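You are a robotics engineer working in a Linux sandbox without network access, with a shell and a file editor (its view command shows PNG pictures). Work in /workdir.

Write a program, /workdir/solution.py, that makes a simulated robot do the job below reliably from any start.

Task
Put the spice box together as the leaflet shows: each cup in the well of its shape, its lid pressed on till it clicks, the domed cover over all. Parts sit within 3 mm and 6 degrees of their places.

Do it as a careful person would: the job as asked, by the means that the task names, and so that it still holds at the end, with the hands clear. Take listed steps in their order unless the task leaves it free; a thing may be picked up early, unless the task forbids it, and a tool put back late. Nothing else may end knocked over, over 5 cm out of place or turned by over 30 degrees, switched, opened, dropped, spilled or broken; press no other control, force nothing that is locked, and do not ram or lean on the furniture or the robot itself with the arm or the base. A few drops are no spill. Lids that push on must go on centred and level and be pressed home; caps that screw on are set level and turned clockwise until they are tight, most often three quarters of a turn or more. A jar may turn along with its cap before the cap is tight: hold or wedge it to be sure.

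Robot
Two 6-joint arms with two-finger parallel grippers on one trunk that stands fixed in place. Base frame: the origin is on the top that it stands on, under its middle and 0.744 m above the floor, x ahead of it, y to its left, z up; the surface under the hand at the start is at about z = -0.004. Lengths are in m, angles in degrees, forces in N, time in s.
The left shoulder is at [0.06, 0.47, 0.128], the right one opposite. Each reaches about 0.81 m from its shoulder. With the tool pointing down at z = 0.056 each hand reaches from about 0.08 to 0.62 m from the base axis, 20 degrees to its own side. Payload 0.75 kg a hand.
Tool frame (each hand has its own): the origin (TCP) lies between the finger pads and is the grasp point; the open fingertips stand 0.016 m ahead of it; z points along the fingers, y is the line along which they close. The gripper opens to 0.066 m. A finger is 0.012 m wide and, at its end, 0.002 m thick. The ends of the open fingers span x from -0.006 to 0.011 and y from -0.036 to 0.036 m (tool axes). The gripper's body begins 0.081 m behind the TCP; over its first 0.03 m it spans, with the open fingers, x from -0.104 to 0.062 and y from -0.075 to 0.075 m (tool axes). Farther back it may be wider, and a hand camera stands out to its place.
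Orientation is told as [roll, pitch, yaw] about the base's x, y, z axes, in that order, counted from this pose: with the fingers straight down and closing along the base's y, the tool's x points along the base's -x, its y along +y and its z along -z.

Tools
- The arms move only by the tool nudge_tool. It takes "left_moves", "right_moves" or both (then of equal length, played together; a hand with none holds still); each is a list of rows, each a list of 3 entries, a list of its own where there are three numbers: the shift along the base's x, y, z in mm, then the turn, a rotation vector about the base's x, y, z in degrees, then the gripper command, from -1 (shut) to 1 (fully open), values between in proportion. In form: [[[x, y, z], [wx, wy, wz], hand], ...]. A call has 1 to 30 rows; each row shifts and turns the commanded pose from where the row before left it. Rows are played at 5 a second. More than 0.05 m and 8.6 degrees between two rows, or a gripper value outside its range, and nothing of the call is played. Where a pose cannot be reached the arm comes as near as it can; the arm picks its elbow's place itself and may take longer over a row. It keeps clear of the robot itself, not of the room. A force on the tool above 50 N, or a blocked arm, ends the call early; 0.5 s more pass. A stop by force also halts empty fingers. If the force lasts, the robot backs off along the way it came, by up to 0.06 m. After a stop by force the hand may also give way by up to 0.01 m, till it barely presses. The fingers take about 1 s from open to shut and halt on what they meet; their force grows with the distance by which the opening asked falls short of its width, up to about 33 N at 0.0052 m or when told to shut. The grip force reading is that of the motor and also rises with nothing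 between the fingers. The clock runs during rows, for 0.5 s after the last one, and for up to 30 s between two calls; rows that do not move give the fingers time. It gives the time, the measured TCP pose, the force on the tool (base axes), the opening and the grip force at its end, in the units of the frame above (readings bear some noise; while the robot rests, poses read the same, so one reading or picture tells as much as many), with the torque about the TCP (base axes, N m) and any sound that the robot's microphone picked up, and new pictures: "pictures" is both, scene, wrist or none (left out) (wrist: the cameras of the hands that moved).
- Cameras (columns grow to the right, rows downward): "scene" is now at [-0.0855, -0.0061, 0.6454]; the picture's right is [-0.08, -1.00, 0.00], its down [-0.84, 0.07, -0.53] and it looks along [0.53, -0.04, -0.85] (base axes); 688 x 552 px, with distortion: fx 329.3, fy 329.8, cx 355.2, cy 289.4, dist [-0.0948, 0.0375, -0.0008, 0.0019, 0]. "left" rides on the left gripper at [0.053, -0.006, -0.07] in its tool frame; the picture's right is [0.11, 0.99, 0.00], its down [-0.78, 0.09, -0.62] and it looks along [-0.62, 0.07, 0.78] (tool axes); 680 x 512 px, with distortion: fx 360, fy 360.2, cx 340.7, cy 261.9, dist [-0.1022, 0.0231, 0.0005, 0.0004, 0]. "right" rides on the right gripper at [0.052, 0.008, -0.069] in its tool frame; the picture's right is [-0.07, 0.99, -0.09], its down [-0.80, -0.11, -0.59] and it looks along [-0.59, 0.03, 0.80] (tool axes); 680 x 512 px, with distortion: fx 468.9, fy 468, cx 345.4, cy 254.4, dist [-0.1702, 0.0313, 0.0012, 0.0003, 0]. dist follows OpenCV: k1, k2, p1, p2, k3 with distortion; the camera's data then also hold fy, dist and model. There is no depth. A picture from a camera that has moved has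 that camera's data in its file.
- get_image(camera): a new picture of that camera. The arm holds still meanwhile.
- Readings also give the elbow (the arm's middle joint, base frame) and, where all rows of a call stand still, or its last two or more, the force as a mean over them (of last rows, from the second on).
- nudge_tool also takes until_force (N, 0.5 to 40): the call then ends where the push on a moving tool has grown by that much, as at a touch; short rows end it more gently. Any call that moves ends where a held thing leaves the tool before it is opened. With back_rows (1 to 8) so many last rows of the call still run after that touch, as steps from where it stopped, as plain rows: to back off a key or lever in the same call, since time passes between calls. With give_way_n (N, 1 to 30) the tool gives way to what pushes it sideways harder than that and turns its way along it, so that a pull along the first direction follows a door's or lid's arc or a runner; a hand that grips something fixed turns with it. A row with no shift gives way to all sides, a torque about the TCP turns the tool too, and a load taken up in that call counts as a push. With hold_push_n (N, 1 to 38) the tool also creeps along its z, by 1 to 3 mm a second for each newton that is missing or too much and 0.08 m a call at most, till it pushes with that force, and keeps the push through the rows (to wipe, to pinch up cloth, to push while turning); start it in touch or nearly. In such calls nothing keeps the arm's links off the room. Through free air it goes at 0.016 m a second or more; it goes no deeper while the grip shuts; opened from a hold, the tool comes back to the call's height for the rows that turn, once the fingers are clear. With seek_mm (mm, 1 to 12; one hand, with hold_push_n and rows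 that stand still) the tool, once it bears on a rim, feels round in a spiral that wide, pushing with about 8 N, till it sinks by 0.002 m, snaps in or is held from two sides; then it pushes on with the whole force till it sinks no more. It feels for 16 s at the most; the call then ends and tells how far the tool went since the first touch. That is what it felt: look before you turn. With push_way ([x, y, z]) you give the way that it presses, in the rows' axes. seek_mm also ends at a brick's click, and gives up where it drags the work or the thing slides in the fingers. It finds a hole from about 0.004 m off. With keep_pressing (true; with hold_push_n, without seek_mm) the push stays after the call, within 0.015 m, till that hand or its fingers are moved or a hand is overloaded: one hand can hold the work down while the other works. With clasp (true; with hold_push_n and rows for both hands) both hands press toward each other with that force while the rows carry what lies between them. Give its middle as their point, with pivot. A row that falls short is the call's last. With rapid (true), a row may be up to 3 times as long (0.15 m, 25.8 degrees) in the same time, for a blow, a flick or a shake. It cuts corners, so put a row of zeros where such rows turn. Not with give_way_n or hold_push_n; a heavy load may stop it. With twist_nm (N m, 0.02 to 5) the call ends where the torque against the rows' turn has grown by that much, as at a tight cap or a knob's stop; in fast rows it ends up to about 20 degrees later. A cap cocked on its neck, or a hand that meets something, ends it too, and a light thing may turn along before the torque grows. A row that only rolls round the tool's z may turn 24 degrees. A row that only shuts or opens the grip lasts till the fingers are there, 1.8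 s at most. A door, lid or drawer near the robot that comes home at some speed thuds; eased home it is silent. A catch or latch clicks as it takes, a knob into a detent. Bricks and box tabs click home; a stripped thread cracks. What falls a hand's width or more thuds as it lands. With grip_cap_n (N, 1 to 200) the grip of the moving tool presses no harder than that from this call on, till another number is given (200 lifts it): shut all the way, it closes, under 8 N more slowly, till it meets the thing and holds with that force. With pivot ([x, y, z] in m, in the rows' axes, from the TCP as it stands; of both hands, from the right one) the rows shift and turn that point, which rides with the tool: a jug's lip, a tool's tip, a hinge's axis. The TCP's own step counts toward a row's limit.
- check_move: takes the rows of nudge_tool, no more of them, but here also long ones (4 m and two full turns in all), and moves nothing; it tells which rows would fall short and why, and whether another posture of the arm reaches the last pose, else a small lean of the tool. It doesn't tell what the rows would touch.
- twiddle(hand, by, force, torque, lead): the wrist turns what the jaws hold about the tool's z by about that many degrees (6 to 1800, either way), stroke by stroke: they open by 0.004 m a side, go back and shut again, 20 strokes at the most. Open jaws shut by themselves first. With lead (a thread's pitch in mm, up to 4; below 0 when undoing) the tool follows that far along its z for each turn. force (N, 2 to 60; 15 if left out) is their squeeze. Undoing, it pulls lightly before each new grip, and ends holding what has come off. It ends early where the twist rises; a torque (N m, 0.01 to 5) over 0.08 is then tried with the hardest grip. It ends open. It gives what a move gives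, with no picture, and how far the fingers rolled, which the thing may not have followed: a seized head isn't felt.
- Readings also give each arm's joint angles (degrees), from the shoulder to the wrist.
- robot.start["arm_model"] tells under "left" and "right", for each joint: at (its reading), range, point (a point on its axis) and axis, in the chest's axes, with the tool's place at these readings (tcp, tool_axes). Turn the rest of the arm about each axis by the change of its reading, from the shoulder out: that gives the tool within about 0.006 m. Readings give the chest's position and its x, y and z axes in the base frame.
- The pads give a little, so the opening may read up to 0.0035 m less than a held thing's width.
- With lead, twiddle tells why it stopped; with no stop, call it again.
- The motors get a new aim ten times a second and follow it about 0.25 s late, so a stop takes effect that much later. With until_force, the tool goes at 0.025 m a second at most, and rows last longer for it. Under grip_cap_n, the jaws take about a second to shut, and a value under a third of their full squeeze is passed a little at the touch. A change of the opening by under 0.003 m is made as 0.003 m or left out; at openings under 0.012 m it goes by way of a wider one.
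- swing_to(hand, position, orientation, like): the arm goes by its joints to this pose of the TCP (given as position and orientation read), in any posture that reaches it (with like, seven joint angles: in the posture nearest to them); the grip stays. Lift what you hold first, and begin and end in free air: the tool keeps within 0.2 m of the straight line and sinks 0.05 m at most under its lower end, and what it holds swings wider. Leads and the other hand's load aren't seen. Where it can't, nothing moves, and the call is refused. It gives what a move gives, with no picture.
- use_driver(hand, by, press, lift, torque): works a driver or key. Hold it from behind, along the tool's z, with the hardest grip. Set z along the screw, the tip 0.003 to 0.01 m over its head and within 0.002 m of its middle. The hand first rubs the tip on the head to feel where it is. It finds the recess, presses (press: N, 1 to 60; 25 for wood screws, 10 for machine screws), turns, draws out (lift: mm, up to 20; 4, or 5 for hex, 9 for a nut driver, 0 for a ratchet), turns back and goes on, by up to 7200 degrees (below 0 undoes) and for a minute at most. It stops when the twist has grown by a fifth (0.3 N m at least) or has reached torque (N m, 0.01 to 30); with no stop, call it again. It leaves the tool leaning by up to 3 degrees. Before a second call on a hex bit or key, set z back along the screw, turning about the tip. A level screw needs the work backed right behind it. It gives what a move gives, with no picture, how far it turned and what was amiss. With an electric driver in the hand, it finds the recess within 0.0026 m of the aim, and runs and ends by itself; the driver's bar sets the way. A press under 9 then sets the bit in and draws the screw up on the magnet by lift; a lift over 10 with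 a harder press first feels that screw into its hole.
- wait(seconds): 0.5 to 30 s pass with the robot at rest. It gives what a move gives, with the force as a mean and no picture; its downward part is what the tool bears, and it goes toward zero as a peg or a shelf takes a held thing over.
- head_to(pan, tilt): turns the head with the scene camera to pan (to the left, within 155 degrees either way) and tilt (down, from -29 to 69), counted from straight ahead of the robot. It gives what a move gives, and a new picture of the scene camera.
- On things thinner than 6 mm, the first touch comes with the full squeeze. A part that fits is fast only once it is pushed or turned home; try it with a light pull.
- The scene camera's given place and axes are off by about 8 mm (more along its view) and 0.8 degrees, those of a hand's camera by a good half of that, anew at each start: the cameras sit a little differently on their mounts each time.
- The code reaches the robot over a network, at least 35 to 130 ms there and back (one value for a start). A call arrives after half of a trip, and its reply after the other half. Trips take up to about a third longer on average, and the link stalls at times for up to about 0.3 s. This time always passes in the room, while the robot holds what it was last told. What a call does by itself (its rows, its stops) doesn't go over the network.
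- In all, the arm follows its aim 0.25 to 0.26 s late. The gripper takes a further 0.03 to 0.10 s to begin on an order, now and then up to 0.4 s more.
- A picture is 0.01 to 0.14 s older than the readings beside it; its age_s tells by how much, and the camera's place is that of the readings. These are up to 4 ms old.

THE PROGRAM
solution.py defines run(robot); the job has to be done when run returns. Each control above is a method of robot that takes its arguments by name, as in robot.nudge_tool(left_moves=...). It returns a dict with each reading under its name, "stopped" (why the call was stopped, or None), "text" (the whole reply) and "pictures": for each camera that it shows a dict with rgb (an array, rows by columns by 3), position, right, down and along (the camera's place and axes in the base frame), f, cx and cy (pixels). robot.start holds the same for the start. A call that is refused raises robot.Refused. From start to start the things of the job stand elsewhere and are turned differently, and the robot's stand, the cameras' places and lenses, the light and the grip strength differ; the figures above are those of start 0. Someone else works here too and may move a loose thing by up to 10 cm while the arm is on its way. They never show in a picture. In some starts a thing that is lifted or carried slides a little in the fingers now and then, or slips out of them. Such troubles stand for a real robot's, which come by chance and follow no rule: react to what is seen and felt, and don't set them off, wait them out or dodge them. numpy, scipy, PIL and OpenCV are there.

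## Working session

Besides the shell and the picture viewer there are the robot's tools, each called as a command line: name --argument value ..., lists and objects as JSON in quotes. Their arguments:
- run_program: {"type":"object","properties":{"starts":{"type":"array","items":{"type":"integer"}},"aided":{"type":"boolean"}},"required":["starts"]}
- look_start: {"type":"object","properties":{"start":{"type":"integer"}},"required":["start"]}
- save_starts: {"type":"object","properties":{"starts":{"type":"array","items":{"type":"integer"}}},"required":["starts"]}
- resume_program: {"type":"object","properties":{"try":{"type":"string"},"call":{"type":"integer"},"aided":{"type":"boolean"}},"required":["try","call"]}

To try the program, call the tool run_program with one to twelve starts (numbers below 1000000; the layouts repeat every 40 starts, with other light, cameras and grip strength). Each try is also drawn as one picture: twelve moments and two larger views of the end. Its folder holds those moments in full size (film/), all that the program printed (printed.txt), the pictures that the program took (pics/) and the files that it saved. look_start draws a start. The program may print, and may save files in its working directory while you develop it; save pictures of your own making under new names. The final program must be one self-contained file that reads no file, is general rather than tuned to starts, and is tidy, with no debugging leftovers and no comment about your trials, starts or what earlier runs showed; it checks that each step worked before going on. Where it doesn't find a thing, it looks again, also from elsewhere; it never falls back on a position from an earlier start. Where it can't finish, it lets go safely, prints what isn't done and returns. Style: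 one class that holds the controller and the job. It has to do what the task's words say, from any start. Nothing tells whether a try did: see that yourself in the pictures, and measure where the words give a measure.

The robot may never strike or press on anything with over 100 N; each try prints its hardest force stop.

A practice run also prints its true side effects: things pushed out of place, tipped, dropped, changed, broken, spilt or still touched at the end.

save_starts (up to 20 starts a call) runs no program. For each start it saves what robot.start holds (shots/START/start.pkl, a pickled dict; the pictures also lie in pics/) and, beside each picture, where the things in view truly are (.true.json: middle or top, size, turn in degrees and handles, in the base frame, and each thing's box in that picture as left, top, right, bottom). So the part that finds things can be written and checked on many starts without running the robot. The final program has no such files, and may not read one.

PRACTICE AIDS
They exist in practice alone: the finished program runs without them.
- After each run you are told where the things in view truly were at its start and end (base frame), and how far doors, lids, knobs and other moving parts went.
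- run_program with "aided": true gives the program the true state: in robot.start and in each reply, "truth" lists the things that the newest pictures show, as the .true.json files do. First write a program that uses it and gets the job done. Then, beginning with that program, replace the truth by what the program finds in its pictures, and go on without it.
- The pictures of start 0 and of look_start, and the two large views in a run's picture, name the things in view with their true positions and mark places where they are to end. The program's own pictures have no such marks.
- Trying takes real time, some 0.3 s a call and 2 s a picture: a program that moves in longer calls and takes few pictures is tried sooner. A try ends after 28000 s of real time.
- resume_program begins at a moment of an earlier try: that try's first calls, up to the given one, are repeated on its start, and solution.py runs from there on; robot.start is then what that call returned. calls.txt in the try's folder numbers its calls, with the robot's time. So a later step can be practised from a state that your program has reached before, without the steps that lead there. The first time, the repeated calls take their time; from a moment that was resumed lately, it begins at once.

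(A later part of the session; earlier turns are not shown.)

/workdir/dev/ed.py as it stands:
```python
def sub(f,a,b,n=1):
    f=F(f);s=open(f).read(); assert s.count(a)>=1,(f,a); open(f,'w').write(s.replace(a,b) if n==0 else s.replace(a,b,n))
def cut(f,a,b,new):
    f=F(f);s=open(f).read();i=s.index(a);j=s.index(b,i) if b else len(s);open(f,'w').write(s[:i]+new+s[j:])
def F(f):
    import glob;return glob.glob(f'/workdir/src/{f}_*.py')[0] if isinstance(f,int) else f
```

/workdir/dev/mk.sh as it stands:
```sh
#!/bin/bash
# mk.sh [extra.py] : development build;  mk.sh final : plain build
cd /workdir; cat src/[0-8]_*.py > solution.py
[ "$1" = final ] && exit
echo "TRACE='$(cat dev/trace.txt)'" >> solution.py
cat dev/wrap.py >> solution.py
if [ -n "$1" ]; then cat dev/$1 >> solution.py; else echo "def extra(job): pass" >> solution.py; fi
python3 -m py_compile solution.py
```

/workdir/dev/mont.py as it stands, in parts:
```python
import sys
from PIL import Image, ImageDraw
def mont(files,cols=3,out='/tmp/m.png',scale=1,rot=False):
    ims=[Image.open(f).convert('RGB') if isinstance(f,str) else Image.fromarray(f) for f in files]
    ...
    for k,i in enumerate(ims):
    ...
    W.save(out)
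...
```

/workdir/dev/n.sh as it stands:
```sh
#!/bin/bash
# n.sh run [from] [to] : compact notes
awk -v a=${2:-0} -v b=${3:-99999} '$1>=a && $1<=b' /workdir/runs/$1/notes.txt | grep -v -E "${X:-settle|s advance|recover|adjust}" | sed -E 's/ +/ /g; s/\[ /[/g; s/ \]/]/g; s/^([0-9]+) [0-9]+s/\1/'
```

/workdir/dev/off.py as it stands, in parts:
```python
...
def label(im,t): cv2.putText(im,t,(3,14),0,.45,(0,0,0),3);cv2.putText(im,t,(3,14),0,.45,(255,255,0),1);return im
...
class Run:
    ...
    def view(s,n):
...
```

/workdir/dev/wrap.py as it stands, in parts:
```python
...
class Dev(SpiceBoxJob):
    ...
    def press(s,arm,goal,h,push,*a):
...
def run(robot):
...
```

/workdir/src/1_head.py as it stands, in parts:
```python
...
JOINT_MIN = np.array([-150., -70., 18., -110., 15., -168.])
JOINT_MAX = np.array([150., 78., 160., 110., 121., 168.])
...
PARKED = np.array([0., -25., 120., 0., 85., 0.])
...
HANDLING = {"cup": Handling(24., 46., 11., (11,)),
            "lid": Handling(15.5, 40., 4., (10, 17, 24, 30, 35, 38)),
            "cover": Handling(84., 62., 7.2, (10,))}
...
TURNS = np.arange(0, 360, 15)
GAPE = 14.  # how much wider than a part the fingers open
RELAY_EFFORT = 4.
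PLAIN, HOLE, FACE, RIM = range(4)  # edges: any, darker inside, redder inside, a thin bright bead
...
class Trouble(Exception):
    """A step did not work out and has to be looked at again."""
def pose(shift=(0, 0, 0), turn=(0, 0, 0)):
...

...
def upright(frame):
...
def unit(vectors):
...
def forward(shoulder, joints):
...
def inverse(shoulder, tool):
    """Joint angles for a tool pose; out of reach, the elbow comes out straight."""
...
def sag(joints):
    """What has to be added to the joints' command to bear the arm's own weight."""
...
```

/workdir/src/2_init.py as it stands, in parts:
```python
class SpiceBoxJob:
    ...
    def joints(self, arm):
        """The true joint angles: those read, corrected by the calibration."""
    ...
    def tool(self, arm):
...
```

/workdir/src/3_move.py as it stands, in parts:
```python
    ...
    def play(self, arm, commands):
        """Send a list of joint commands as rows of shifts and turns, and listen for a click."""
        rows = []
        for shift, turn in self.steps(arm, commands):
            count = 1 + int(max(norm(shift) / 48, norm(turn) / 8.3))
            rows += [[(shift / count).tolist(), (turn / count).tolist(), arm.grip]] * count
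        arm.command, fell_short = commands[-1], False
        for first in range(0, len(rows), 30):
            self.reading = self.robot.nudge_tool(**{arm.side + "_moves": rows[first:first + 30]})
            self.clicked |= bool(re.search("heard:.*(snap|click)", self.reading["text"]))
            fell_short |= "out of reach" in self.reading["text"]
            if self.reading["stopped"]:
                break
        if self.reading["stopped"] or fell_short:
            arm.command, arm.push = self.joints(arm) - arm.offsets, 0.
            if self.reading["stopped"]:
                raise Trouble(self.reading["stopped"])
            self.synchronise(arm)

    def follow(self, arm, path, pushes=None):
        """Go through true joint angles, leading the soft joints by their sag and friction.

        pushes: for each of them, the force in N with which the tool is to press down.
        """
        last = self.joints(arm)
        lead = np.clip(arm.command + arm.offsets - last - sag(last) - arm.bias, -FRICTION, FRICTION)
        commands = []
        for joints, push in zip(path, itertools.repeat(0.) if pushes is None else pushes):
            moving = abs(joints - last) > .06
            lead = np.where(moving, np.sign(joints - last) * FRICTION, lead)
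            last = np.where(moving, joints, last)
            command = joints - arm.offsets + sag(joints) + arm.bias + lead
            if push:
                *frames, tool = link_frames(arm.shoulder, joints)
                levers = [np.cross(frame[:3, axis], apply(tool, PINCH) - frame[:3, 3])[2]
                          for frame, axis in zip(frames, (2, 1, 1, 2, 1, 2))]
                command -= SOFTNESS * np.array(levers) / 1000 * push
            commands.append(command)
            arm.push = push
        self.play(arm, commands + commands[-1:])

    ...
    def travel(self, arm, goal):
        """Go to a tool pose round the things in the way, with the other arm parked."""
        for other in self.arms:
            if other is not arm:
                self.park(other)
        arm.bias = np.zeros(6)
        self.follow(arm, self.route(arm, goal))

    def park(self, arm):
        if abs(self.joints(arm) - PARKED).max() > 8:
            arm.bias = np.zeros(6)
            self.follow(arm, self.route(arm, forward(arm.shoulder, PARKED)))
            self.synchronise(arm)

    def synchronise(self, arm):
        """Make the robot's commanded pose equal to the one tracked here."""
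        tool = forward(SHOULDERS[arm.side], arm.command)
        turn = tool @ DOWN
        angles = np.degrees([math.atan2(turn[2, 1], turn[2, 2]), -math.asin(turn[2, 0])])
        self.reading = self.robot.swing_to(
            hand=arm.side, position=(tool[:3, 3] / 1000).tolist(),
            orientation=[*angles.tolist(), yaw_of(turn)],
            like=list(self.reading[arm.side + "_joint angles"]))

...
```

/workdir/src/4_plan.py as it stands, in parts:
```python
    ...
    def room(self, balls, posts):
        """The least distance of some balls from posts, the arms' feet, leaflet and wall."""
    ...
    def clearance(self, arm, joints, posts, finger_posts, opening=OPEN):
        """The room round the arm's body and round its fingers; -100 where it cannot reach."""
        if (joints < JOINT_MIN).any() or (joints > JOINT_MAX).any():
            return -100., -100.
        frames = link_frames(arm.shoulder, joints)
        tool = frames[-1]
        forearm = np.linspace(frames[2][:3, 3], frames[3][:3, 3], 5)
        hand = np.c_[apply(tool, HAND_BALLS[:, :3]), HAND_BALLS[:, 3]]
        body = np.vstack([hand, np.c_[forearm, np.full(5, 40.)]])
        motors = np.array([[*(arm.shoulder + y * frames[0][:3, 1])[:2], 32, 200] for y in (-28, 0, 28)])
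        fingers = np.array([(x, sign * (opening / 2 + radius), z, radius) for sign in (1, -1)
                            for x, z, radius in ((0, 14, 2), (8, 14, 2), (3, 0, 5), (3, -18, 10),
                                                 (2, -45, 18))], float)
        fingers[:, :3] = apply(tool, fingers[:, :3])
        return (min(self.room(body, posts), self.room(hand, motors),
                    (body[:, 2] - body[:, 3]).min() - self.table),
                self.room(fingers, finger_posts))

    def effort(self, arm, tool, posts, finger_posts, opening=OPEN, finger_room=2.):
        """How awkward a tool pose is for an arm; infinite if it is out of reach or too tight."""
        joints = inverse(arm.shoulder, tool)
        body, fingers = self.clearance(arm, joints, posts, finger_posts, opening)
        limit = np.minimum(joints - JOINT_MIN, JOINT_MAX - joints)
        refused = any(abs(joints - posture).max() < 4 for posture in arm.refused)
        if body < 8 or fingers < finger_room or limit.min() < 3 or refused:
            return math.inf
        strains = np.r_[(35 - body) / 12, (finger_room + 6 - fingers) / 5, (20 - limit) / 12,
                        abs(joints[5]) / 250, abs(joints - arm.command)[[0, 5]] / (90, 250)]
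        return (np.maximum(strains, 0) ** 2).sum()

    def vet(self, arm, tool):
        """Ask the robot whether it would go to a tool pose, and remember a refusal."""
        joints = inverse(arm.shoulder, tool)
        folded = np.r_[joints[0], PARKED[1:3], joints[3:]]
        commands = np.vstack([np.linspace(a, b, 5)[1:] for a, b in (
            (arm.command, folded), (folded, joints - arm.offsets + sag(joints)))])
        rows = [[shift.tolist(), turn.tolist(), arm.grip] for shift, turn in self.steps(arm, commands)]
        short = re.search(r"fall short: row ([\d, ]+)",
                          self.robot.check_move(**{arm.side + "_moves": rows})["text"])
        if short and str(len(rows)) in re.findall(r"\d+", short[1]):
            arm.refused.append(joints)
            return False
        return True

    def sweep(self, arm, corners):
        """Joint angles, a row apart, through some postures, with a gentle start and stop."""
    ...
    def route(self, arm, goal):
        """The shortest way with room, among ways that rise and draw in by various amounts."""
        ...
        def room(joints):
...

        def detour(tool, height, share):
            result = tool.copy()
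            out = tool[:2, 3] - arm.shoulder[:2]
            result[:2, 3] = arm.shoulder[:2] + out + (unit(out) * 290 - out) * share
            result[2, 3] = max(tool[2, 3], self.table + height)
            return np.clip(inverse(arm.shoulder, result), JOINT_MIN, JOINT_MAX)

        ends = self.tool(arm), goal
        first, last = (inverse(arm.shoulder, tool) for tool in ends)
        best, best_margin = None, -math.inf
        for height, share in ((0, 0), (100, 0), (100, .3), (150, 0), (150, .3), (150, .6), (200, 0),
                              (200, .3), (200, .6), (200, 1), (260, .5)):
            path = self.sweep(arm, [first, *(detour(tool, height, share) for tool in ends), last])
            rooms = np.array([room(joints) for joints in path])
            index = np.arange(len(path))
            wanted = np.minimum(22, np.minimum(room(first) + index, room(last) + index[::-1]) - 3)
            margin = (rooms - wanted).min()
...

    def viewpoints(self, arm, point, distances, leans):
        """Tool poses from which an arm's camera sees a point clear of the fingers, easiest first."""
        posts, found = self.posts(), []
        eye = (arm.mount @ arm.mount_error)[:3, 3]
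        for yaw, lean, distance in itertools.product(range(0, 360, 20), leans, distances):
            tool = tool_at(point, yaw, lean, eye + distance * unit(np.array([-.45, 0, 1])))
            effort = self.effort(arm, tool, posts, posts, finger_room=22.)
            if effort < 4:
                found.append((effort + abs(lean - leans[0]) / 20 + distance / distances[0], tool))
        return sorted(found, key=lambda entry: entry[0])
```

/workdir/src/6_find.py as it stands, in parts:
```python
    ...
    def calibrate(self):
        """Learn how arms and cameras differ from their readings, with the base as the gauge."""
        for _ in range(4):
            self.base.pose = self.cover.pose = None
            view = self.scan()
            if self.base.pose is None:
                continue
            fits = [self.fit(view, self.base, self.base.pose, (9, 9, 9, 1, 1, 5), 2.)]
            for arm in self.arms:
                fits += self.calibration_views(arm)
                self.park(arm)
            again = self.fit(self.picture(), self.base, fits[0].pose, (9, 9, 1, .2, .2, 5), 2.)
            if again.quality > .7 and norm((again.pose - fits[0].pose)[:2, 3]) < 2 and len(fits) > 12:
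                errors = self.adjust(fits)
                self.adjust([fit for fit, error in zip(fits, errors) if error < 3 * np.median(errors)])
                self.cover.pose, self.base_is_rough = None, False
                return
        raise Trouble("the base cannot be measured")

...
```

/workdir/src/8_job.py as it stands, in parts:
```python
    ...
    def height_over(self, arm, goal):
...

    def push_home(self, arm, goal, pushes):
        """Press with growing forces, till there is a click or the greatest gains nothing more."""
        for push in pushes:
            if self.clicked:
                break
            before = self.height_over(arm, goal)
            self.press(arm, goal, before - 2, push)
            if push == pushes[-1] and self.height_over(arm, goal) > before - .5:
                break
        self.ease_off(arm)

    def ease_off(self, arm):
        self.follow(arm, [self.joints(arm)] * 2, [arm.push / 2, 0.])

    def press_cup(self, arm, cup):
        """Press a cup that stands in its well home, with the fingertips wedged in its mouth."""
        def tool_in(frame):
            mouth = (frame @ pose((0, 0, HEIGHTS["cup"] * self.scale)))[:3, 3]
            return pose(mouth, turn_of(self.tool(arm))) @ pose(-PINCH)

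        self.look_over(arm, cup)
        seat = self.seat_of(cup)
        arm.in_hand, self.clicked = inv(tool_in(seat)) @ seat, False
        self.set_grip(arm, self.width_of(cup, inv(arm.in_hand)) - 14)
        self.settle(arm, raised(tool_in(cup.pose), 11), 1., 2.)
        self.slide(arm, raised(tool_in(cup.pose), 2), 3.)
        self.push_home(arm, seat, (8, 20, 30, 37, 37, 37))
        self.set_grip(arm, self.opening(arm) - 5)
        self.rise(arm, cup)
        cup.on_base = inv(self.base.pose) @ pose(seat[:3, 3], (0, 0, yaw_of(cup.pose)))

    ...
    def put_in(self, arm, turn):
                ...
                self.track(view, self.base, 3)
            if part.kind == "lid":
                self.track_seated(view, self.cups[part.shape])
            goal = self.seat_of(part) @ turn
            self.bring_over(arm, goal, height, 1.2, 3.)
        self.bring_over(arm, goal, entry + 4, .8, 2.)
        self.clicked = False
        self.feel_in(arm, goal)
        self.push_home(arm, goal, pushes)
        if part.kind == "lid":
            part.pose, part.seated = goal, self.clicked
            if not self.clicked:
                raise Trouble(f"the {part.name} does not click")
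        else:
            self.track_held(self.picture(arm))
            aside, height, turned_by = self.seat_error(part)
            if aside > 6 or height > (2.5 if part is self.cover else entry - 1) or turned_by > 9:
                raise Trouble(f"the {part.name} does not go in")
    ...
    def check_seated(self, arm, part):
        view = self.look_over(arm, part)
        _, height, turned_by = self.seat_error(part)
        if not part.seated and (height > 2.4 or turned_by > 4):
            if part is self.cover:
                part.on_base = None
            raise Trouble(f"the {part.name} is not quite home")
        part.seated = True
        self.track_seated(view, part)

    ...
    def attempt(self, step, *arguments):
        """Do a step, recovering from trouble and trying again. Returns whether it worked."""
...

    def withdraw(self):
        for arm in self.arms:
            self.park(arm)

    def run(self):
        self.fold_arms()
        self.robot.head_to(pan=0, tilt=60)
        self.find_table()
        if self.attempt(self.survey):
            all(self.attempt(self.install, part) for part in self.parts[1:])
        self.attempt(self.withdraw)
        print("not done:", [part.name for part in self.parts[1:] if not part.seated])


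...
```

run_program --starts '[6,3,0,4,5,7]' --aided true

```text
start 6: the program ran to its end; ended at 3298 s after 1498 calls; force stops 0; side effects: none; picture: runs/016_start6/film.png
truly, at the start (base frame, m): spice box base middle [0.232, 0.006, 0.006], turned -35.0 degrees; round spice cup middle [0.239, 0.284, 0.015], turned -23.0 degrees; square spice cup middle [0.312, 0.231, 0.015], turned 158.0 degrees; hexagonal spice cup middle [0.058, 0.147, 0.015], turned 103.0 degrees; oval spice cup middle [0.415, -0.025, 0.015], turned 26.0 degrees; domed cover middle [0.35, -0.286, 0.046], turned 85.0 degrees; round copper lid middle [0.069, -0.342, 0.008], turned -85.0 degrees; square copper lid middle [0.343, -0.144, 0.008], turned -118.0 degrees; hexagonal copper lid middle [0.2, -0.289, 0.008], turned -74.0 degrees; oval copper lid middle [0.118, 0.326, 0.008], turned -95.0 degrees; leaflet middle [0.559, -0.049, 0.132], turned -96.0 degrees
truly, at the end (base frame, m): spice box base middle [0.232, 0.006, 0.006], turned -35.0 degrees; round spice cup middle [0.223, 0.05, 0.02], turned -42.0 degrees; square spice cup middle [0.276, 0.014, 0.02], turned 145.0 degrees; hexagonal spice cup middle [0.187, -0.003, 0.02], turned 145.0 degrees; domed cover middle [0.231, 0.005, 0.054], turned 141.0 degrees; round copper lid middle [0.223, 0.05, 0.043], turned 167.0 degrees; square copper lid middle [0.276, 0.014, 0.043], turned -36.0 degrees; oval copper lid middle [0.24, -0.039, 0.043], turned -169.0 degrees
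the hexagonal cup is not quite home
it found no way there; nothing moved
the right hand does not get where it should
the right hand does not get where it should
the right hand does not get where it should
the right hand does not get where it should
the hexagonal lid gets no nearer to its place
not done: []

start 3: the program ran to its end; ended at 1816 s after 1102 calls; force stops 0; side effects: none; picture: runs/016_start3/film.png
truly, at the start (base frame, m): spice box base middle [0.094, 0.153, 0.003], turned -170.0 degrees; round spice cup middle [0.408, 0.281, 0.012], turned -170.0 degrees; square spice cup middle [0.277, 0.164, 0.012], turned -15.0 degrees; hexagonal spice cup middle [0.353, 0.341, 0.012], turned 170.0 degrees; oval spice cup middle [0.409, 0.084, 0.012], turned 163.0 degrees; domed cover middle [0.317, -0.162, 0.043], turned -171.0 degrees; round copper lid middle [0.244, 0.368, 0.005], turned 6.0 degrees; square copper lid middle [0.051, -0.143, 0.005], turned -24.0 degrees; hexagonal copper lid middle [0.21, 0.014, 0.005], turned -45.0 degrees; oval copper lid middle [-0.014, -0.171, 0.005], turned -16.0 degrees; leaflet middle [0.62, -0.04, 0.124], turned -101.0 degrees
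truly, at the end (base frame, m): spice box base middle [0.093, 0.149, 0.003], turned -169.0 degrees; round spice cup middle [0.13, 0.124, 0.017], turned 156.0 degrees; square spice cup middle [0.067, 0.112, 0.017], turned 11.0 degrees; hexagonal spice cup middle [0.118, 0.186, 0.017], turned 131.0 degrees; oval spice cup middle [0.056, 0.175, 0.017], turned 56.0 degrees; domed cover middle [0.093, 0.149, 0.051], turned -130.0 degrees; round copper lid middle [0.13, 0.124, 0.04], turned -8.0 degrees; square copper lid middle [0.067, 0.112, 0.04], turned 11.0 degrees; hexagonal copper lid middle [0.118, 0.186, 0.04], turned -48.0 degrees; oval copper lid middle [0.056, 0.175, 0.04], turned 54.0 degrees
the square cup is not quite home
the square cup is not quite home
the square cup is not quite home
the square cup is not quite home
the round cup is not where it was
stopped in row 7 (left hand): the held thing left the tool; the commanded pose is now the measured one
no free way for the right arm
not done: []

start 0: the program ran to its end; ended at 1171 s after 739 calls; force stops 0; side effects: none; picture: runs/016_start0/film.png
truly, at the start (base frame, m): spice box base middle [0.155, -0.007, 0.003], turned 12.0 degrees; round spice cup middle [0.219, 0.346, 0.012], turned -72.0 degrees; square spice cup middle [0.09, 0.151, 0.012], turned 101.0 degrees; hexagonal spice cup middle [0.314, 0.013, 0.012], turned 30.0 degrees; oval spice cup middle [0.294, 0.22, 0.012], turned -147.0 degrees; domed cover middle [0.272, -0.248, 0.043], turned -70.0 degrees; round copper lid middle [0.17, 0.233, 0.005], turned 120.0 degrees; square copper lid middle [0.152, -0.274, 0.005], turned 27.0 degrees; hexagonal copper lid middle [0.305, -0.045, 0.005], turned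 57.0 degrees; oval copper lid middle [0.051, -0.289, 0.005], turned 82.0 degrees; leaflet middle [0.508, 0.073, 0.126], turned -91.0 degrees
truly, at the end (base frame, m): spice box base middle [0.155, -0.007, 0.003], turned 12.0 degrees; round spice cup middle [0.117, 0.017, 0.017], turned 46.0 degrees; square spice cup middle [0.178, 0.03, 0.017], turned 13.0 degrees; hexagonal spice cup middle [0.131, -0.046, 0.017], turned 13.0 degrees; oval spice cup middle [0.192, -0.032, 0.017], turned 56.0 degrees; domed cover middle [0.155, -0.008, 0.051], turned -42.0 degrees; round copper lid middle [0.117, 0.017, 0.04], turned -107.0 degrees; square copper lid middle [0.178, 0.03, 0.04], turned 102.0 degrees
the round cup is not where it was
not done: []

start 4: the program ran to its end; ended at 1278 s after 895 calls; force stops 0; side effects: none; picture: runs/016_start4/film.png
truly, at the start (base frame, m): spice box base middle [0.36, 0.015, 0.002], turned -10.0 degrees; round spice cup middle [0.1, 0.171, 0.011], turned -110.0 degrees; square spice cup middle [0.325, 0.174, 0.011], turned -15.0 degrees; hexagonal spice cup middle [0.507, 0.302, 0.011], turned -90.0 degrees; oval spice cup middle [0.461, 0.155, 0.011], turned -98.0 degrees; domed cover middle [0.244, -0.203, 0.043], turned -93.0 degrees; round copper lid middle [0.187, -0.027, 0.004], turned 143.0 degrees; square copper lid middle [0.35, -0.342, 0.004], turned -149.0 degrees; hexagonal copper lid middle [0.024, -0.183, 0.004], turned 98.0 degrees; oval copper lid middle [0.159, 0.349, 0.004], turned -40.0 degrees; leaflet middle [0.568, -0.125, 0.119], turned -108.0 degrees
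truly, at the end (base frame, m): spice box base middle [0.232, -0.036, 0.002], turned 70.0 degrees; round spice cup middle [0.19, -0.055, 0.016], turned 21.0 degrees; square spice cup middle [0.213, 0.006, 0.016], turned 69.0 degrees; hexagonal spice cup middle [0.25, -0.078, 0.016], turned -50.0 degrees; oval spice cup middle [0.273, -0.017, 0.016], turned -66.0 degrees; domed cover middle [0.231, -0.037, 0.051], turned -82.0 degrees; square copper lid middle [0.213, 0.006, 0.039], turned 158.0 degrees; oval copper lid middle [0.273, -0.017, 0.039], turned 116.0 degrees
the round lid is not where it was
not done: []

start 5: the program ran to its end; ended at 406 s after 274 calls; force stops 0; side effects: none; picture: runs/016_start5/film.png
truly, at the start (base frame, m): spice box base middle [0.341, -0.096, 0.002], turned 92.0 degrees; round spice cup middle [0.175, -0.069, 0.011], turned 175.0 degrees; square spice cup middle [0.201, 0.275, 0.011], turned -109.0 degrees; hexagonal spice cup middle [0.344, 0.093, 0.011], turned -121.0 degrees; oval spice cup middle [0.217, 0.087, 0.011], turned 107.0 degrees; domed cover middle [0.365, -0.365, 0.043], turned 134.0 degrees; round copper lid middle [0.127, 0.049, 0.004], turned -119.0 degrees; square copper lid middle [0.183, -0.345, 0.004], turned 36.0 degrees; hexagonal copper lid middle [0.199, 0.335, 0.004], turned 95.0 degrees; oval copper lid middle [0.071, -0.28, 0.004], turned 151.0 degrees; leaflet middle [0.591, -0.026, 0.137], turned -84.0 degrees
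truly, at the end (base frame, m): spice box base middle [0.341, -0.096, 0.002], turned 92.0 degrees; round spice cup middle [0.175, -0.069, 0.011], turned 175.0 degrees; square spice cup middle [0.307, -0.063, 0.018], turned 92.0 degrees; hexagonal spice cup middle [0.344, 0.093, 0.011], turned -121.0 degrees; oval spice cup middle [0.217, 0.087, 0.011], turned 107.0 degrees; domed cover middle [0.365, -0.365, 0.043], turned 134.0 degrees; round copper lid middle [0.127, 0.049, 0.004], turned -119.0 degrees; square copper lid middle [0.183, -0.345, 0.004], turned 36.0 degrees; hexagonal copper lid middle [0.199, 0.335, 0.004], turned 95.0 degrees; oval copper lid middle [0.071, -0.28, 0.004], turned 151.0 degrees
the square cup is not quite home
the square cup is not quite home
the square cup is not quite home
the square cup is not quite home
the square cup is not quite home
the square cup is not quite home
the square cup is not quite home
not done: ['square cup', 'round cup', 'oval cup', 'hexagonal cup', 'square lid', 'round lid', 'oval lid', 'hexagonal lid', 'cover']

start 7: the program ran to its end; ended at 734 s after 632 calls; force stops 0; side effects: none; picture: runs/016_start7/film.png
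truly, at the start (base frame, m): spice box base middle [0.337, 0.019, 0.002], turned 50.0 degrees; round spice cup middle [0.374, 0.328, 0.011], turned -62.0 degrees; square spice cup middle [0.412, 0.38, 0.011], turned -26.0 degrees; hexagonal spice cup middle [0.462, 0.277, 0.011], turned -44.0 degrees; oval spice cup middle [0.263, 0.203, 0.011], turned 59.0 degrees; domed cover middle [0.265, -0.304, 0.042], turned 162.0 degrees; round copper lid middle [0.145, -0.105, 0.004], turned 61.0 degrees; square copper lid middle [0.142, 0.118, 0.004], turned 87.0 degrees; hexagonal copper lid middle [0.369, -0.164, 0.004], turned 91.0 degrees; oval copper lid middle [0.483, 0.185, 0.004], turned 96.0 degrees; leaflet middle [0.626, 0.002, 0.129], turned -103.0 degrees
truly, at the end (base frame, m): spice box base middle [0.337, 0.019, 0.002], turned 50.0 degrees; round spice cup middle [0.292, 0.015, 0.016], turned -105.0 degrees; square spice cup middle [0.332, 0.064, 0.016], turned -130.0 degrees; hexagonal spice cup middle [0.341, -0.026, 0.016], turned 170.0 degrees; oval spice cup middle [0.382, 0.023, 0.016], turned 95.0 degrees; domed cover middle [0.336, 0.02, 0.051], turned 154.0 degrees; round copper lid middle [0.292, 0.015, 0.039], turned 95.0 degrees; square copper lid middle [0.332, 0.064, 0.039], turned 142.0 degrees; hexagonal copper lid middle [0.341, -0.026, 0.039], turned 171.0 degrees; oval copper lid middle [0.382, 0.023, 0.039], turned 96.0 degrees
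the hexagonal cup is not quite home
the hexagonal cup is not quite home
not done: []
```

```bash
cd /workdir/dev && for s in 4 6; do echo == $s; ./n.sh 016_start$s | grep -E "PLAN|!!|TEXT" | grep -v snap | cut -c1-170; grep -c CHECK ../runs/016_start$s/notes.txt; tail -1 ../runs/016_start$s/notes.txt; done; grep -h CHECK ../runs/016_start*/notes.txt | sed -E 's/.*\(row [0-9]+: ([^;]*).*/\1/' | sort | uniq -c | sort -rn | head
```

```text
== 4
75 PLAN square cup left e0.3 lean-0 final [325. 175.1] [398. 44.7] 0.8s
106 PLAN square cup left e0.2 lean-0 final [396.9 45.4] [398.3 44.1] 0.7s
127 PLAN round cup left e0.4 lean-0 final [99.7 170.5] [332.7 56.6] 0.8s
156 PLAN round cup left e0.2 lean-0 final [332.2 57.] [332.6 56.9] 0.8s
176 PLAN oval cup left e4.0 lean12 final [461. 158.2] [386.8 -16.8] 0.8s
208 PLAN oval cup left e3.9 lean12 final [386.3 -16.2] [387.2 -17.6] 2.0s
228 PLAN hexagonal cup left e0.4 lean-0 final [505.8 305.] [322.2 -6.6] 0.7s
259 PLAN hexagonal cup left e0.2 lean-0 final [321.8 -6.2] [321.4 -6.5] 1.0s
292 PLAN square lid right e6.8 lean-0 RELAY [355.2 -339.2] [190. 50.] 49.0s
372 PLAN square lid right e4.1 lean-12 final [191.2 49.3] [395.1 47.3] 51.8s
454 PLAN round lid right e2.4 lean-12 final [188.4 -25.7] [331.7 56.1] 19.7s
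457 !! advance the round lid is not where it was
473 PLAN round lid right e1.7 lean-0 final [134.7 -53.] [192.4 -53.9] 1.7s
528 PLAN oval lid left e11.3 lean12 RELAY [158. 349.4] [165. 75.] 140.0s
557 PLAN oval lid left e0.8 lean-0 final [164.1 76.2] [273.7 -14.3] 1.1s
829 PLAN hexagonal lid right e7.8 lean-24 final [27.5 -182.6] [252.8 -76.3] 835.5s
863 PLAN cover right e0.2 lean-0 final [246.1 -202.6] [232.9 -34.7] 1.3s
165
895 1278s real 1710
== 6
76 PLAN square cup left e0.4 lean-0 final [311.1 230.9] [277.1 13.9] 1.0s
104 PLAN square cup left e0.2 lean-0 final [277.1 14.6] [276.7 14.3] 0.9s
126 PLAN round cup left e0.2 lean-0 final [238.1 283.9] [223.4 50.3] 0.8s
159 PLAN round cup left e0.2 lean-0 final [223.7 50.] [223.2 50.4] 0.9s
192 PLAN oval cup right e7.0 lean-24 final [415.9 -23.9] [240.8 -38.5] 26.5s
228 PLAN oval cup right e0.7 lean-0 final [240.7 -38.6] [240.9 -38.8] 0.9s
311 PLAN hexagonal cup left e6.5 lean-0 RELAY [58.3 145.8] [365. 0.] 84.1s
351 PLAN hexagonal cup left e5.2 lean24 final [364.7 0.9] [188. -2.8] 30.4s
398 PLAN hexagonal cup left e5.1 lean-24 final [187.8 -3.5] [187.5 -3.] 23.3s
413 !! advance the hexagonal cup is not quite home
421 PLAN hexagonal cup left e5.1 lean-24 final [188.4 -3.8] [188.2 -2.5] 10.8s
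625 PLAN square lid right e6.3 lean-0 RELAY [346. -143.2] [365. 0.] 440.7s
665 PLAN square lid right e2.6 lean-0 final [362.1 1.4] [276.5 14.8] 13.7s
700 PLAN round lid right e14.2 lean-36 final [73.9 -344.3] [224.1 49.7] 30.5s
701 TEXT ["right hand out of reach, approached as far as the arm can: row 23 (row 23: the arm would meet the robot's body; short by 0.006 m and 2.0 degrees)"]
710 PLAN round lid right e13.1 lean-36 final [73.9 -344.3] [224.1 49.7] 15.9s
711 TEXT ["right hand out of reach, approached as far as the arm can: row 3 (row 3: the arm would meet the robot's body; short by 0.011 m and 0.0 degrees)"]
715 TEXT ["right hand out of reach, approached as far as the arm can: row 1 (row 1: the arm would meet the robot's body; short by 0.005 m and 1.0 degrees)"]
717 TEXT ["right hand out of reach, approached as far as the arm can: row 1 (row 1: the arm would meet the robot's body; short by 0.007 m and 1.0 degrees)"]
719 TEXT ["right hand out of reach, approached as far as the arm can: row 1 (row 1: the arm would meet the robot's body; short by 0.008 m and 1.0 degrees)"]
721 TEXT ["right hand out of reach, approached as far as the arm can: row 1 (row 1: the arm would meet the robot's body; short by 0.009 m and 1.0 degrees)"]
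722 !! advance the right hand does not get where it should
731 PLAN round lid right e12.9 lean-36 final [74.1 -344.3] [224.1 49.7] 17.7s
732 TEXT ["right hand out of reach, approached as far as the arm can: row 3 (row 3: the arm would meet the robot's body; short by 0.012 m and 0.0 degrees)"]
736 TEXT ["right hand out of reach, approached as far as the arm can: row 1 (row 1: the arm would meet the robot's body; short by 0.005 m and 1.0 degrees)"]
738 TEXT ["right hand out of reach, approached as far as the arm can: row 1 (row 1: the arm would meet the robot's body; short by 0.006 m and 1.0 degrees)"]
740 TEXT ["right hand out of reach, approached as far as the arm can: row 1 (row 1: the arm would meet the robot's body; short by 0.008 m and 1.0 degrees)"]
742 TEXT ["right hand out of reach, approached as far as the arm can: row 1 (row 1: the arm would meet the robot's body; short by 0.009 m and 1.0 degrees)"]
743 !! advance the right hand does not get where it should
752 PLAN round lid right e12.9 lean-36 final [74.2 -344.2] [224.1 49.7] 15.6s
753 TEXT ["right hand out of reach, approached as far as the arm can: row 3 (row 3: the arm would meet the robot's body; short by 0.012 m and 0.0 degrees)"]
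757 TEXT ["right hand out of reach, approached as far as the arm can: row 1 (row 1: the arm would meet the robot's body; short by 0.005 m and 0.0 degrees)"]
759 TEXT ["right hand out of reach, approached as far as the arm can: row 1 (row 1: the arm would meet the robot's body; short by 0.005 m and 0.0 degrees)"]
761 TEXT ["right hand out of reach, approached as far as the arm can: row 1 (row 1: the arm would meet the robot's body; short by 0.008 m and 1.0 degrees)"]
763 TEXT ["right hand out of reach, approached as far as the arm can: row 1 (row 1: the arm would meet the robot's body; short by 0.01 m and 1.0 degrees)"]
764 !! advance the right hand does not get where it should
773 PLAN round lid right e12.8 lean-36 final [74.1 -344.1] [224.1 49.7] 15.0s
774 TEXT ["right hand out of reach, approached as far as the arm can: row 3 (row 3: the arm would meet the robot's body; short by 0.012 m and 1.0 degrees)"]
778 TEXT ["right hand out of reach, approached as far as the arm can: row 1 (row 1: the arm would meet the robot's body; short by 0.003 m and 0.0 degrees)"]
780 TEXT ["right hand out of reach, approached as far as the arm can: row 1 (row 1: the arm would meet the robot's body; short by 0.007 m and 1.0 degrees)"]
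782 TEXT ["right hand out of reach, approached as far as the arm can: row 1 (row 1: the arm would meet the robot's body; short by 0.008 m and 1.0 degrees)"]
784 TEXT ["right hand out of reach, approached as far as the arm can: row 1 (row 1: the arm would meet the robot's body; short by 0.01 m and 1.0 degrees)"]
785 !! advance the right hand does not get where it should
794 PLAN round lid right e12.9 lean-36 final [74.1 -344.4] [224.1 49.7] 17.0s
795 TEXT ["right hand out of reach, approached as far as the arm can: row 7 (row 7: the arm would meet the robot's body; short by 0.006 m and 0.0 degrees)"]
870 PLAN oval lid left e10.5 lean-24 final [117.3 325.2] [240.2 -39.4] 236.9s
1181 PLAN hexagonal lid right e8.4 lean-0 RELAY [204.6 -289.2] [365. 0.] 1154.2s
1238 PLAN hexagonal lid right e7.4 lean-0 RELAY [361.3 2.3] [390. -25.] 223.8s
1275 PLAN hexagonal lid right e7.4 lean-0 RELAY [389.6 -24.8] [365. 0.] 162.2s
1309 PLAN hexagonal lid right e7.4 lean-0 RELAY [357.6 -3.8] [115. 75.] 129.0s
1372 PLAN hexagonal lid right e8.8 lean-0 RELAY [111. 71.] [115. -75.] 558.3s
1421 PLAN hexagonal lid right e7.2 lean-24 final [111.4 -71.2] [187.3 -3.8] 381.3s
1463 PLAN cover right e0.2 lean-0 final [351.1 -286.3] [232.8 5.1] 1.3s
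348
1498 3298s real 4373
    903 the arm would meet the other arm
      4 the arm would meet the robot's body
```

```bash
cd /workdir/dev && X="settle|s advance|recover|adjust|track|CHECK" ./n.sh 016_start5 70 175 | cut -c1-110
```

```text
77 PLAN square cup left e1.9 lean12 final [203.6 274.] [308.4 -65.5] 0.9s
87 held 1 q0.87/109 [0.7 -0. -0.6] [0.5 -0.2 -0.] pinch [4.4 -0. 8.5] w33.8
90 held 1 q0.97/122 [-0. 1.2 0.3] [0.4 0.4 0.1] pinch [5.3 0.2 8.] w33.8
92 held 1 q0.93/117 [-0.3 -0.3 0.4] [-0.1 0.1 -0.4] pinch [5. -0.1 7.7] w33.8
95 press 6.0 0 [0.1 -0.5 8.3] [-0.2 -0.1 -0.] F [-3.5 10.5 7.2]
96 press 11 [0. -0.4 7.9] [-0.1 -0.1 -0.] F [-5.3 11.1 12.7]
98 held 1 q0.96/98 [-0.5 0.4 0.1] [0.4 0.4 -0.4] pinch [5.3 -0.5 7.6] w33.8
98 seat put_in q0.96 [0.5 7.9 0.6]
109 PLAN square cup left e1.3 lean12 final [307.6 -65.5] [308.1 -65.4] 2.1s
110 press_cup left square cup
111 seat look_over q0.92 [0.7 7.6 0.4]
115 press 8 [0.1 -0.4 8.8] [-0.4 -0.4 -0.] F [1.3 -6.1 2.5]
116 press 20 [-0. 5.4 0.3] [1.2 0.5 0.1] F [-3.3 5.7 16.1]
117 press 30 [0. 4.7 0.] [0.6 0.1 0.1] F [-5.8 12.4 32.2]
118 press 37 [0. 4.8 -0.1] [0.8 0.1 -0.] F [-4.9 13.3 35.8]
124 seat look_over q0.94 [1.2 2.6 7.9]
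124 seat check_seated q0.94 [1.2 2.6 7.9]
124 !! advance the square cup is not quite home
132 PLAN square cup left e1.3 lean12 final [307.9 -66.4] [308.1 -65.2] 1.0s
133 press_cup left square cup
134 seat look_over q0.94 [1.2 2.4 7.9]
139 press 8 [0.3 2.4 1.9] [0.3 0.1 0.1] F [0.2 2.1 11.2]
140 press 20 [0.3 2.3 1.2] [0.4 -0. -0.2] F [-2.3 7.4 20.9]
141 press 30 [0.3 2.6 0.7] [0.4 -0. -0.] F [0.7 0.5 27.]
142 press 37 [0.2 2.6 0.7] [0.4 0.1 0.] F [-3.1 8.9 29.8]
148 seat look_over q0.94 [1.4 2.2 7.8]
148 seat check_seated q0.94 [1.4 2.2 7.8]
148 !! advance the square cup is not quite home
156 PLAN square cup left e1.3 lean12 final [307.9 -66.7] [307.9 -65.4] 1.1s
157 press_cup left square cup
158 seat look_over q0.94 [1.3 2.3 7.8]
164 press 8 [0.2 1.7 2.4] [0.1 -0. -0.] F [-1. 3.3 9.]
165 press 20 [0.3 1.6 1.9] [0.4 -0. -0.] F [-4.6 9.2 18.6]
166 press 30 [0.4 1.5 1.6] [0.1 -0.1 -0.] F [2.3 -3.1 27.7]
167 press 37 [0.4 1.8 1.4] [0.4 -0. -0.1] F [-1.1 2.7 29.8]
173 seat look_over q0.94 [1.4 2.1 7.8]
173 seat check_seated q0.94 [1.4 2.1 7.8]
173 !! advance the square cup is not quite home
```

```bash
cd /workdir/dev && X="CHECK|adjust" ./n.sh 016_start4 395 460 | cut -c1-130; cat > q.py <<'EOF'
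from off import *
R=Run('016_start4');job=R.job
for c in R.calls:
    if 400<c[0]<458:
        o=c[3];print(c[0],c[1],{k:len(v) for k,v in c[2].items()},o.get('t'),o.get('right_position'),o.get('right_grip_width'),o.get('right_contact_force'))
        if c[0]==455: print(np.array([r[0]+r[1] for r in c[2]['right_moves']]).round())
N=[n for n in R.V if 400<n<464];print(N)
mont([label(cv2.resize(R.view(n).rgb[::-1,::-1] if R.V[n][0]['arm'] else R.view(n).rgb,(510,384)).copy(),str(n)) for n in N],3)
EOF
python3 q.py
```

```text
398 track base q0.87/559 [-0.3 -0.6 0.1] [0.1 0. 0.1] z0.4
398 seat look_over q0.89 [0.2 0.8 1.7]
398 seat check_seated q0.89 [0.2 0.8 1.7]
398 sits square lid q0.88/142 [-0.1 -0.3 0.1] [-0.1 0. 0.1]
398 advance round lid
454 PLAN round lid right e2.4 lean-12 final [188.4 -25.7] [331.7 56.1] 19.7s
457 track round lid q0.15/19 [-4.8 11.2 0.4] [-0. -0. -0.] z0.1
457 !! advance the round lid is not where it was
457 recover
455 nudge_tool {'right_moves': 23} 517.2 [0.1826, -0.0329, 0.0624] 0.0659 [5.2, 12.2, -1.7]
[[ -3.  -4. -12.  -2.   1.  -0.]
 [ -4.  -5. -15.  -2.   2.   0.]
 [ -7.  -9. -22.  -3.   2.   0.]
 [-11.  -9. -11.  -3.   2.   1.]
 [-10.   2.   3.   1.   0.   7.]
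 [-11.   1.   3.   1.   0.   7.]
 [-11.   1.   3.   1.   0.   7.]
 [-11.  -0.   3.   1.   0.   7.]
 [-11.  -1.   3.   1.   0.   7.]
 [-11.  -1.   2.   1.   0.   7.]
 [-11.  -2.   2.   1.   0.   7.]
 [-12.  -2.   2.   1.   0.   7.]
 [-12.  -3.   2.   1.   0.   7.]
 [-12.  -4.   2.   1.   0.   7.]
 [-12.  -4.   2.   1.   0.   7.]
 [-12.  -5.   1.   1.   0.   7.]
 [-12.  -5.   1.   1.   0.   7.]
 [-12.  -6.   1.   1.   0.   7.]
 [-12.  -7.   1.   1.   0.   7.]
 [ -9.  -5.   0.   1.   0.   5.]
 [ -6.  -4.   0.   1.   0.   3.]
 [ -3.  -2.   0.   0.   0.   2.]
 [  0.   0.   0.   0.   0.   0.]]
456 nudge_tool {'right_moves': 3} 518.8 [0.1825, -0.0327, 0.0625] 0.028 [4.4, 9.1, -2.2]
457 get_image {'camera': 5} None None None None
[457, 462]
```

View /tmp/m.png

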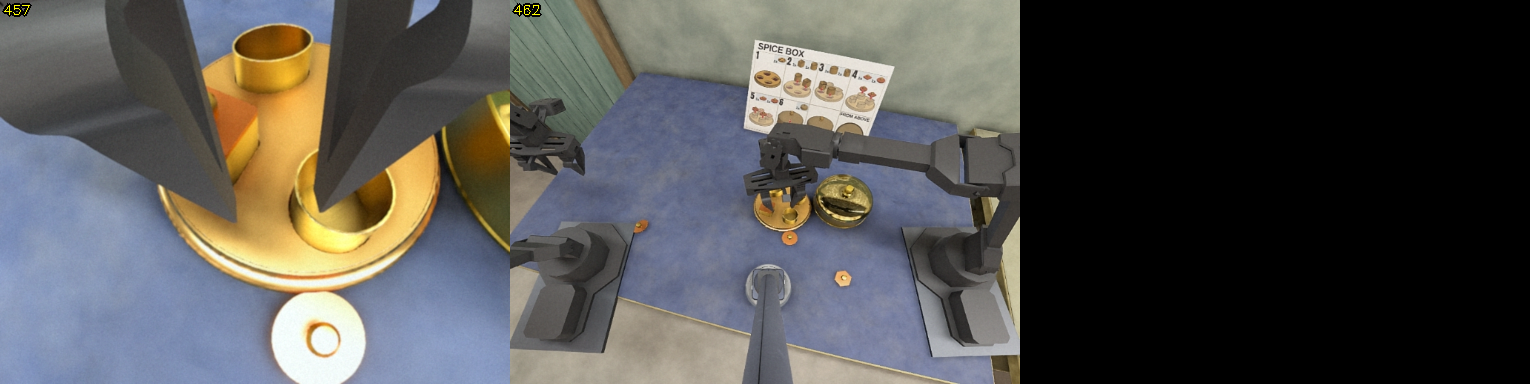

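```bash
cd /workdir/dev && python3 - <<'EOF'
from ed import *
sub(4,'''        """The room round the arm's body and round its fingers; -100 where it cannot reach."""
        if (joints < JOINT_MIN).any() or (joints > JOINT_MAX).any():
            return -100., -100.
''','''        """The room round the arm's body and round its fingers."""
''')
cut(4,"        body, fingers = self.clearance(arm, joints, posts, finger_posts, opening)\n        limit","        strains",'''        limit = np.minimum(joints - JOINT_MIN, JOINT_MAX - joints)
        if limit.min() < 3 or any(abs(joints - posture).max() < 4 for posture in arm.refused):
            return math.inf
        body, fingers = self.clearance(arm, joints, posts, finger_posts, opening)
        if body < 8 or fingers < finger_room:
            return math.inf
''')
cut(4,"        ends = self.tool(arm), goal\n","    def viewpoints",'''        start = self.tool(arm)
        first, last = inverse(arm.shoulder, start), inverse(arm.shoulder, goal)
        lowest, highest = np.min([JOINT_MIN, first, last], 0), np.max([JOINT_MAX, first, last], 0)
        best, best_margin = None, -math.inf
        for height, share in DETOURS:
            path = self.sweep(arm, [first, detour(start, height, share),
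                                    detour(goal, height, share), last])
            rooms, index = np.array([room(joints) for joints in path]), np.arange(len(path))
            near_ends = np.minimum(room(first) + index / 2, room(last) + index[::-1] / 2) - 3
            margin = (rooms - np.minimum(near_ends + index * index[::-1] / len(path), 22)).min()
            if margin > best_margin and (rooms > np.minimum(near_ends, 7)).all():
                best, best_margin = path, margin
            if margin >= 0:
                break
        if best is None:
            raise Trouble(f"no free way for the {arm.side} arm")
        return best

''')
sub(4,"return np.clip(inverse(arm.shoulder, result), JOINT_MIN, JOINT_MAX)","return np.clip(inverse(arm.shoulder, result), lowest, highest)")
sub(1,"GAPE = 14.",'''DETOURS = [(0, 0), (100, 0), (100, .3), (150, 0), (150, .3), (100, .6), (150, .6), (200, 0),
           (200, .3), (200, .6), (150, 1), (200, 1), (260, .5)]  # height, how far drawn in
GAPE = 14.''')
cut(3,'''            if self.reading["stopped"]:
                break''',"    def follow",'''            if self.reading["stopped"]:
                arm.command, arm.push = self.joints(arm) - arm.offsets, 0.
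                raise Trouble(self.reading["stopped"])
        if fell_short:
            arm.command = self.joints(arm) - arm.offsets + sag(self.joints(arm))

''')
sub(3,'''        for other in self.arms:
            if other is not arm:
                self.park(other)
        arm.bias''','''        self.withdraw(but=arm)
        arm.bias''')
cut(3,"    def park","    def synchronise",'''    def withdraw(self, but=None):
        """Park the arms."""
        for arm in self.arms:
            if arm is not but and abs(self.joints(arm) - PARKED).max() > 8:
                arm.bias = np.zeros(6)
                self.follow(arm, self.route(arm, forward(arm.shoulder, PARKED)))
                self.synchronise(arm)

''')
sub(4,'''remember a refusal."""
''','''remember a refusal."""
        self.withdraw(but=arm)
''')
sub(6,"                self.park(arm)\n            again","                self.withdraw()\n            again")
sub(6,"            for arm in self.arms:\n                self.park(arm)\n","            self.withdraw()\n")
sub(8,"        for arm in self.arms:\n            self.park(arm)\n        self.calibrate()","        self.withdraw()\n        self.calibrate()")
cut(8,"    def withdraw","    def run(self)","")
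sub(8,"            self.synchronise(arm)\n","")
cut(8,"    def push_home","    def ease_off","")
sub(8,"        self.push_home(arm, goal, pushes)\n",'''        for push in pushes:
            if not self.clicked:
                self.press(arm, goal, self.height_over(arm, goal) - 2, push)
        self.ease_off(arm)
''')
sub(8,"arm.in_hand, self.clicked = inv(tool_in(seat)) @ seat, False","arm.in_hand = inv(tool_in(seat)) @ seat")
sub(8,"        self.push_home(arm, seat, (8, 20, 30, 37, 37, 37))\n",'''        push, steer = 8, np.zeros(2)
        for _ in range(18):
            height = self.height_over(arm, seat)
            self.press(arm, pose((*steer, 0)) @ seat, height - 1.5, push)
            drift = (self.tool(arm) @ arm.in_hand - seat)[:2, 3]
            steer = np.clip(.8 * steer - 1.2 * unit(drift) * max(0, norm(drift) - .8), -9, 9)
            sunk = height - self.height_over(arm, seat)
            if push == HARDEST_PUSH and sunk < .4:
                break
            push = min(HARDEST_PUSH, push + (5 if sunk < 1 else 2))
        self.ease_off(arm)
''')
sub(1,"RELAY_EFFORT = 4.","RELAY_EFFORT = 4.  # what it counts to set a part down and take it anew\nHARDEST_PUSH = 38")
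sub(1,"30, 35, 38))","30, 35, 38))")
sub(8,"            if part is self.cover:\n                part.on_base = None","            if part is self.cover or turned_by > 4:\n                part.on_base, part.pose = None, upright(part.pose)")
EOF
cat > res.py <<'EOF'
"""res.py RUN N : writes dev/r.py, which restores the job's state at picture N of that run"""
from off import *
import base64
R=Run(sys.argv[1]);n=int(sys.argv[2]);st=R.V[n][1]
rd={}
for c in R.calls:
    if c[0]<=n: rd.update(c[3])
open('/workdir/dev/r.py','w').write('''import base64
ST,RD=pickle.loads(base64.b64decode(%r))
def extra(job): pass
_init=Dev.__init__
def init(s,r):
    cam=dict(right=[1,0,0],down=[0,1,0],along=[0,0,1],position=[0,0,0])
    r.start={**RD,**r.start,'pictures':dict(left=cam,right=cam)};r.n=%d;_init(s,r)
def again(j):
    P={p.name:p for p in j.parts}
    for n,(T,se) in ST['parts'].items(): P[n].pose=T;P[n].on_base,P[n].seated=se
    for a,b in zip(j.arms,ST['arms']):
        a.offsets,a.mount_error,a.shoulder,h,a.in_hand,a.mount=b;a.held=h and P[h];a.grip=-1. if h else 1.;a.command=a.command+sag(j.joints(a))
    j.head_error,j.scale,j.table=ST['glob'];j.leaflet,j.table_edges,j.strays,j.grey,j.blue=ST['extra']
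    all(j.attempt(j.install,p) for p in [p for p in j.parts if not p.seated][:%d]);j.attempt(j.withdraw)
Dev.__init__=init;Dev.run=again
'''%(base64.b64encode(pickle.dumps((st,rd))).decode(),n,int(sys.argv[3])))
EOF
grep -n -E "^ *(12[4-9]|13[0-3])\b" ../runs/016_start5/calls.txt | cut -c1-90; python3 -c "
from off import *
R=Run('016_start5');print([(c[0],c[1],c[3].get('t')) for c in R.calls if 121<c[0]<135])"
```

```text
124:124 212.5 s get_image
125:125 214.2 s nudge_tool
126:126 215.1 s swing_to
127:127 215.9 s swing_to
128:128 216.0 s get_image
129:129 216.5 s check_move
130:130 216.7 s check_move
131:131 216.8 s check_move
132:132 216.9 s check_move
133:133 218.8 s nudge_tool
[(122, 'nudge_tool', 209.3), (123, 'nudge_tool', 212.4), (124, 'get_image', None), (125, 'nudge_tool', 214.2), (126, 'swing_to', 215.1), (127, 'swing_to', 215.9), (128, 'get_image', None), (133, 'nudge_tool', 218.8), (134, 'get_image', None)]
```

```bash
cd /workdir/dev && python3 res.py 016_start5 128 3 && ./mk.sh r.py
```

```text
(no output)
```

resume_program --try "016_start5" --call 128 --aided true

```text
start 5: the program ran to its end; ended at 500 s after 202 calls; force stops 0; side effects: none; picture: runs/017_start5/film.png
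truly, at the start (base frame, m): spice box base middle [0.341, -0.096, 0.002], turned 92.0 degrees; round spice cup middle [0.175, -0.069, 0.011], turned 175.0 degrees; square spice cup middle [0.201, 0.275, 0.011], turned -109.0 degrees; hexagonal spice cup middle [0.344, 0.093, 0.011], turned -121.0 degrees; oval spice cup middle [0.217, 0.087, 0.011], turned 107.0 degrees; domed cover middle [0.365, -0.365, 0.043], turned 134.0 degrees; round copper lid middle [0.127, 0.049, 0.004], turned -119.0 degrees; square copper lid middle [0.183, -0.345, 0.004], turned 36.0 degrees; hexagonal copper lid middle [0.199, 0.335, 0.004], turned 95.0 degrees; oval copper lid middle [0.071, -0.28, 0.004], turned 151.0 degrees; leaflet middle [0.591, -0.026, 0.137], turned -84.0 degrees
truly, at the end (base frame, m): spice box base middle [0.337, -0.102, 0.002], turned 92.0 degrees; round spice cup middle [0.306, -0.136, 0.017], turned 163.0 degrees; square spice cup middle [0.303, -0.07, 0.016], turned 92.0 degrees; hexagonal spice cup middle [0.344, 0.093, 0.011], turned -121.0 degrees; oval spice cup middle [0.369, -0.067, 0.017], turned 137.0 degrees; domed cover middle [0.365, -0.365, 0.043], turned 134.0 degrees; round copper lid middle [0.127, 0.049, 0.004], turned -119.0 degrees; square copper lid middle [0.183, -0.345, 0.004], turned 36.0 degrees; hexagonal copper lid middle [0.199, 0.335, 0.004], turned 95.0 degrees; oval copper lid middle [0.071, -0.28, 0.004], turned 151.0 degrees
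the square cup is not quite home
```

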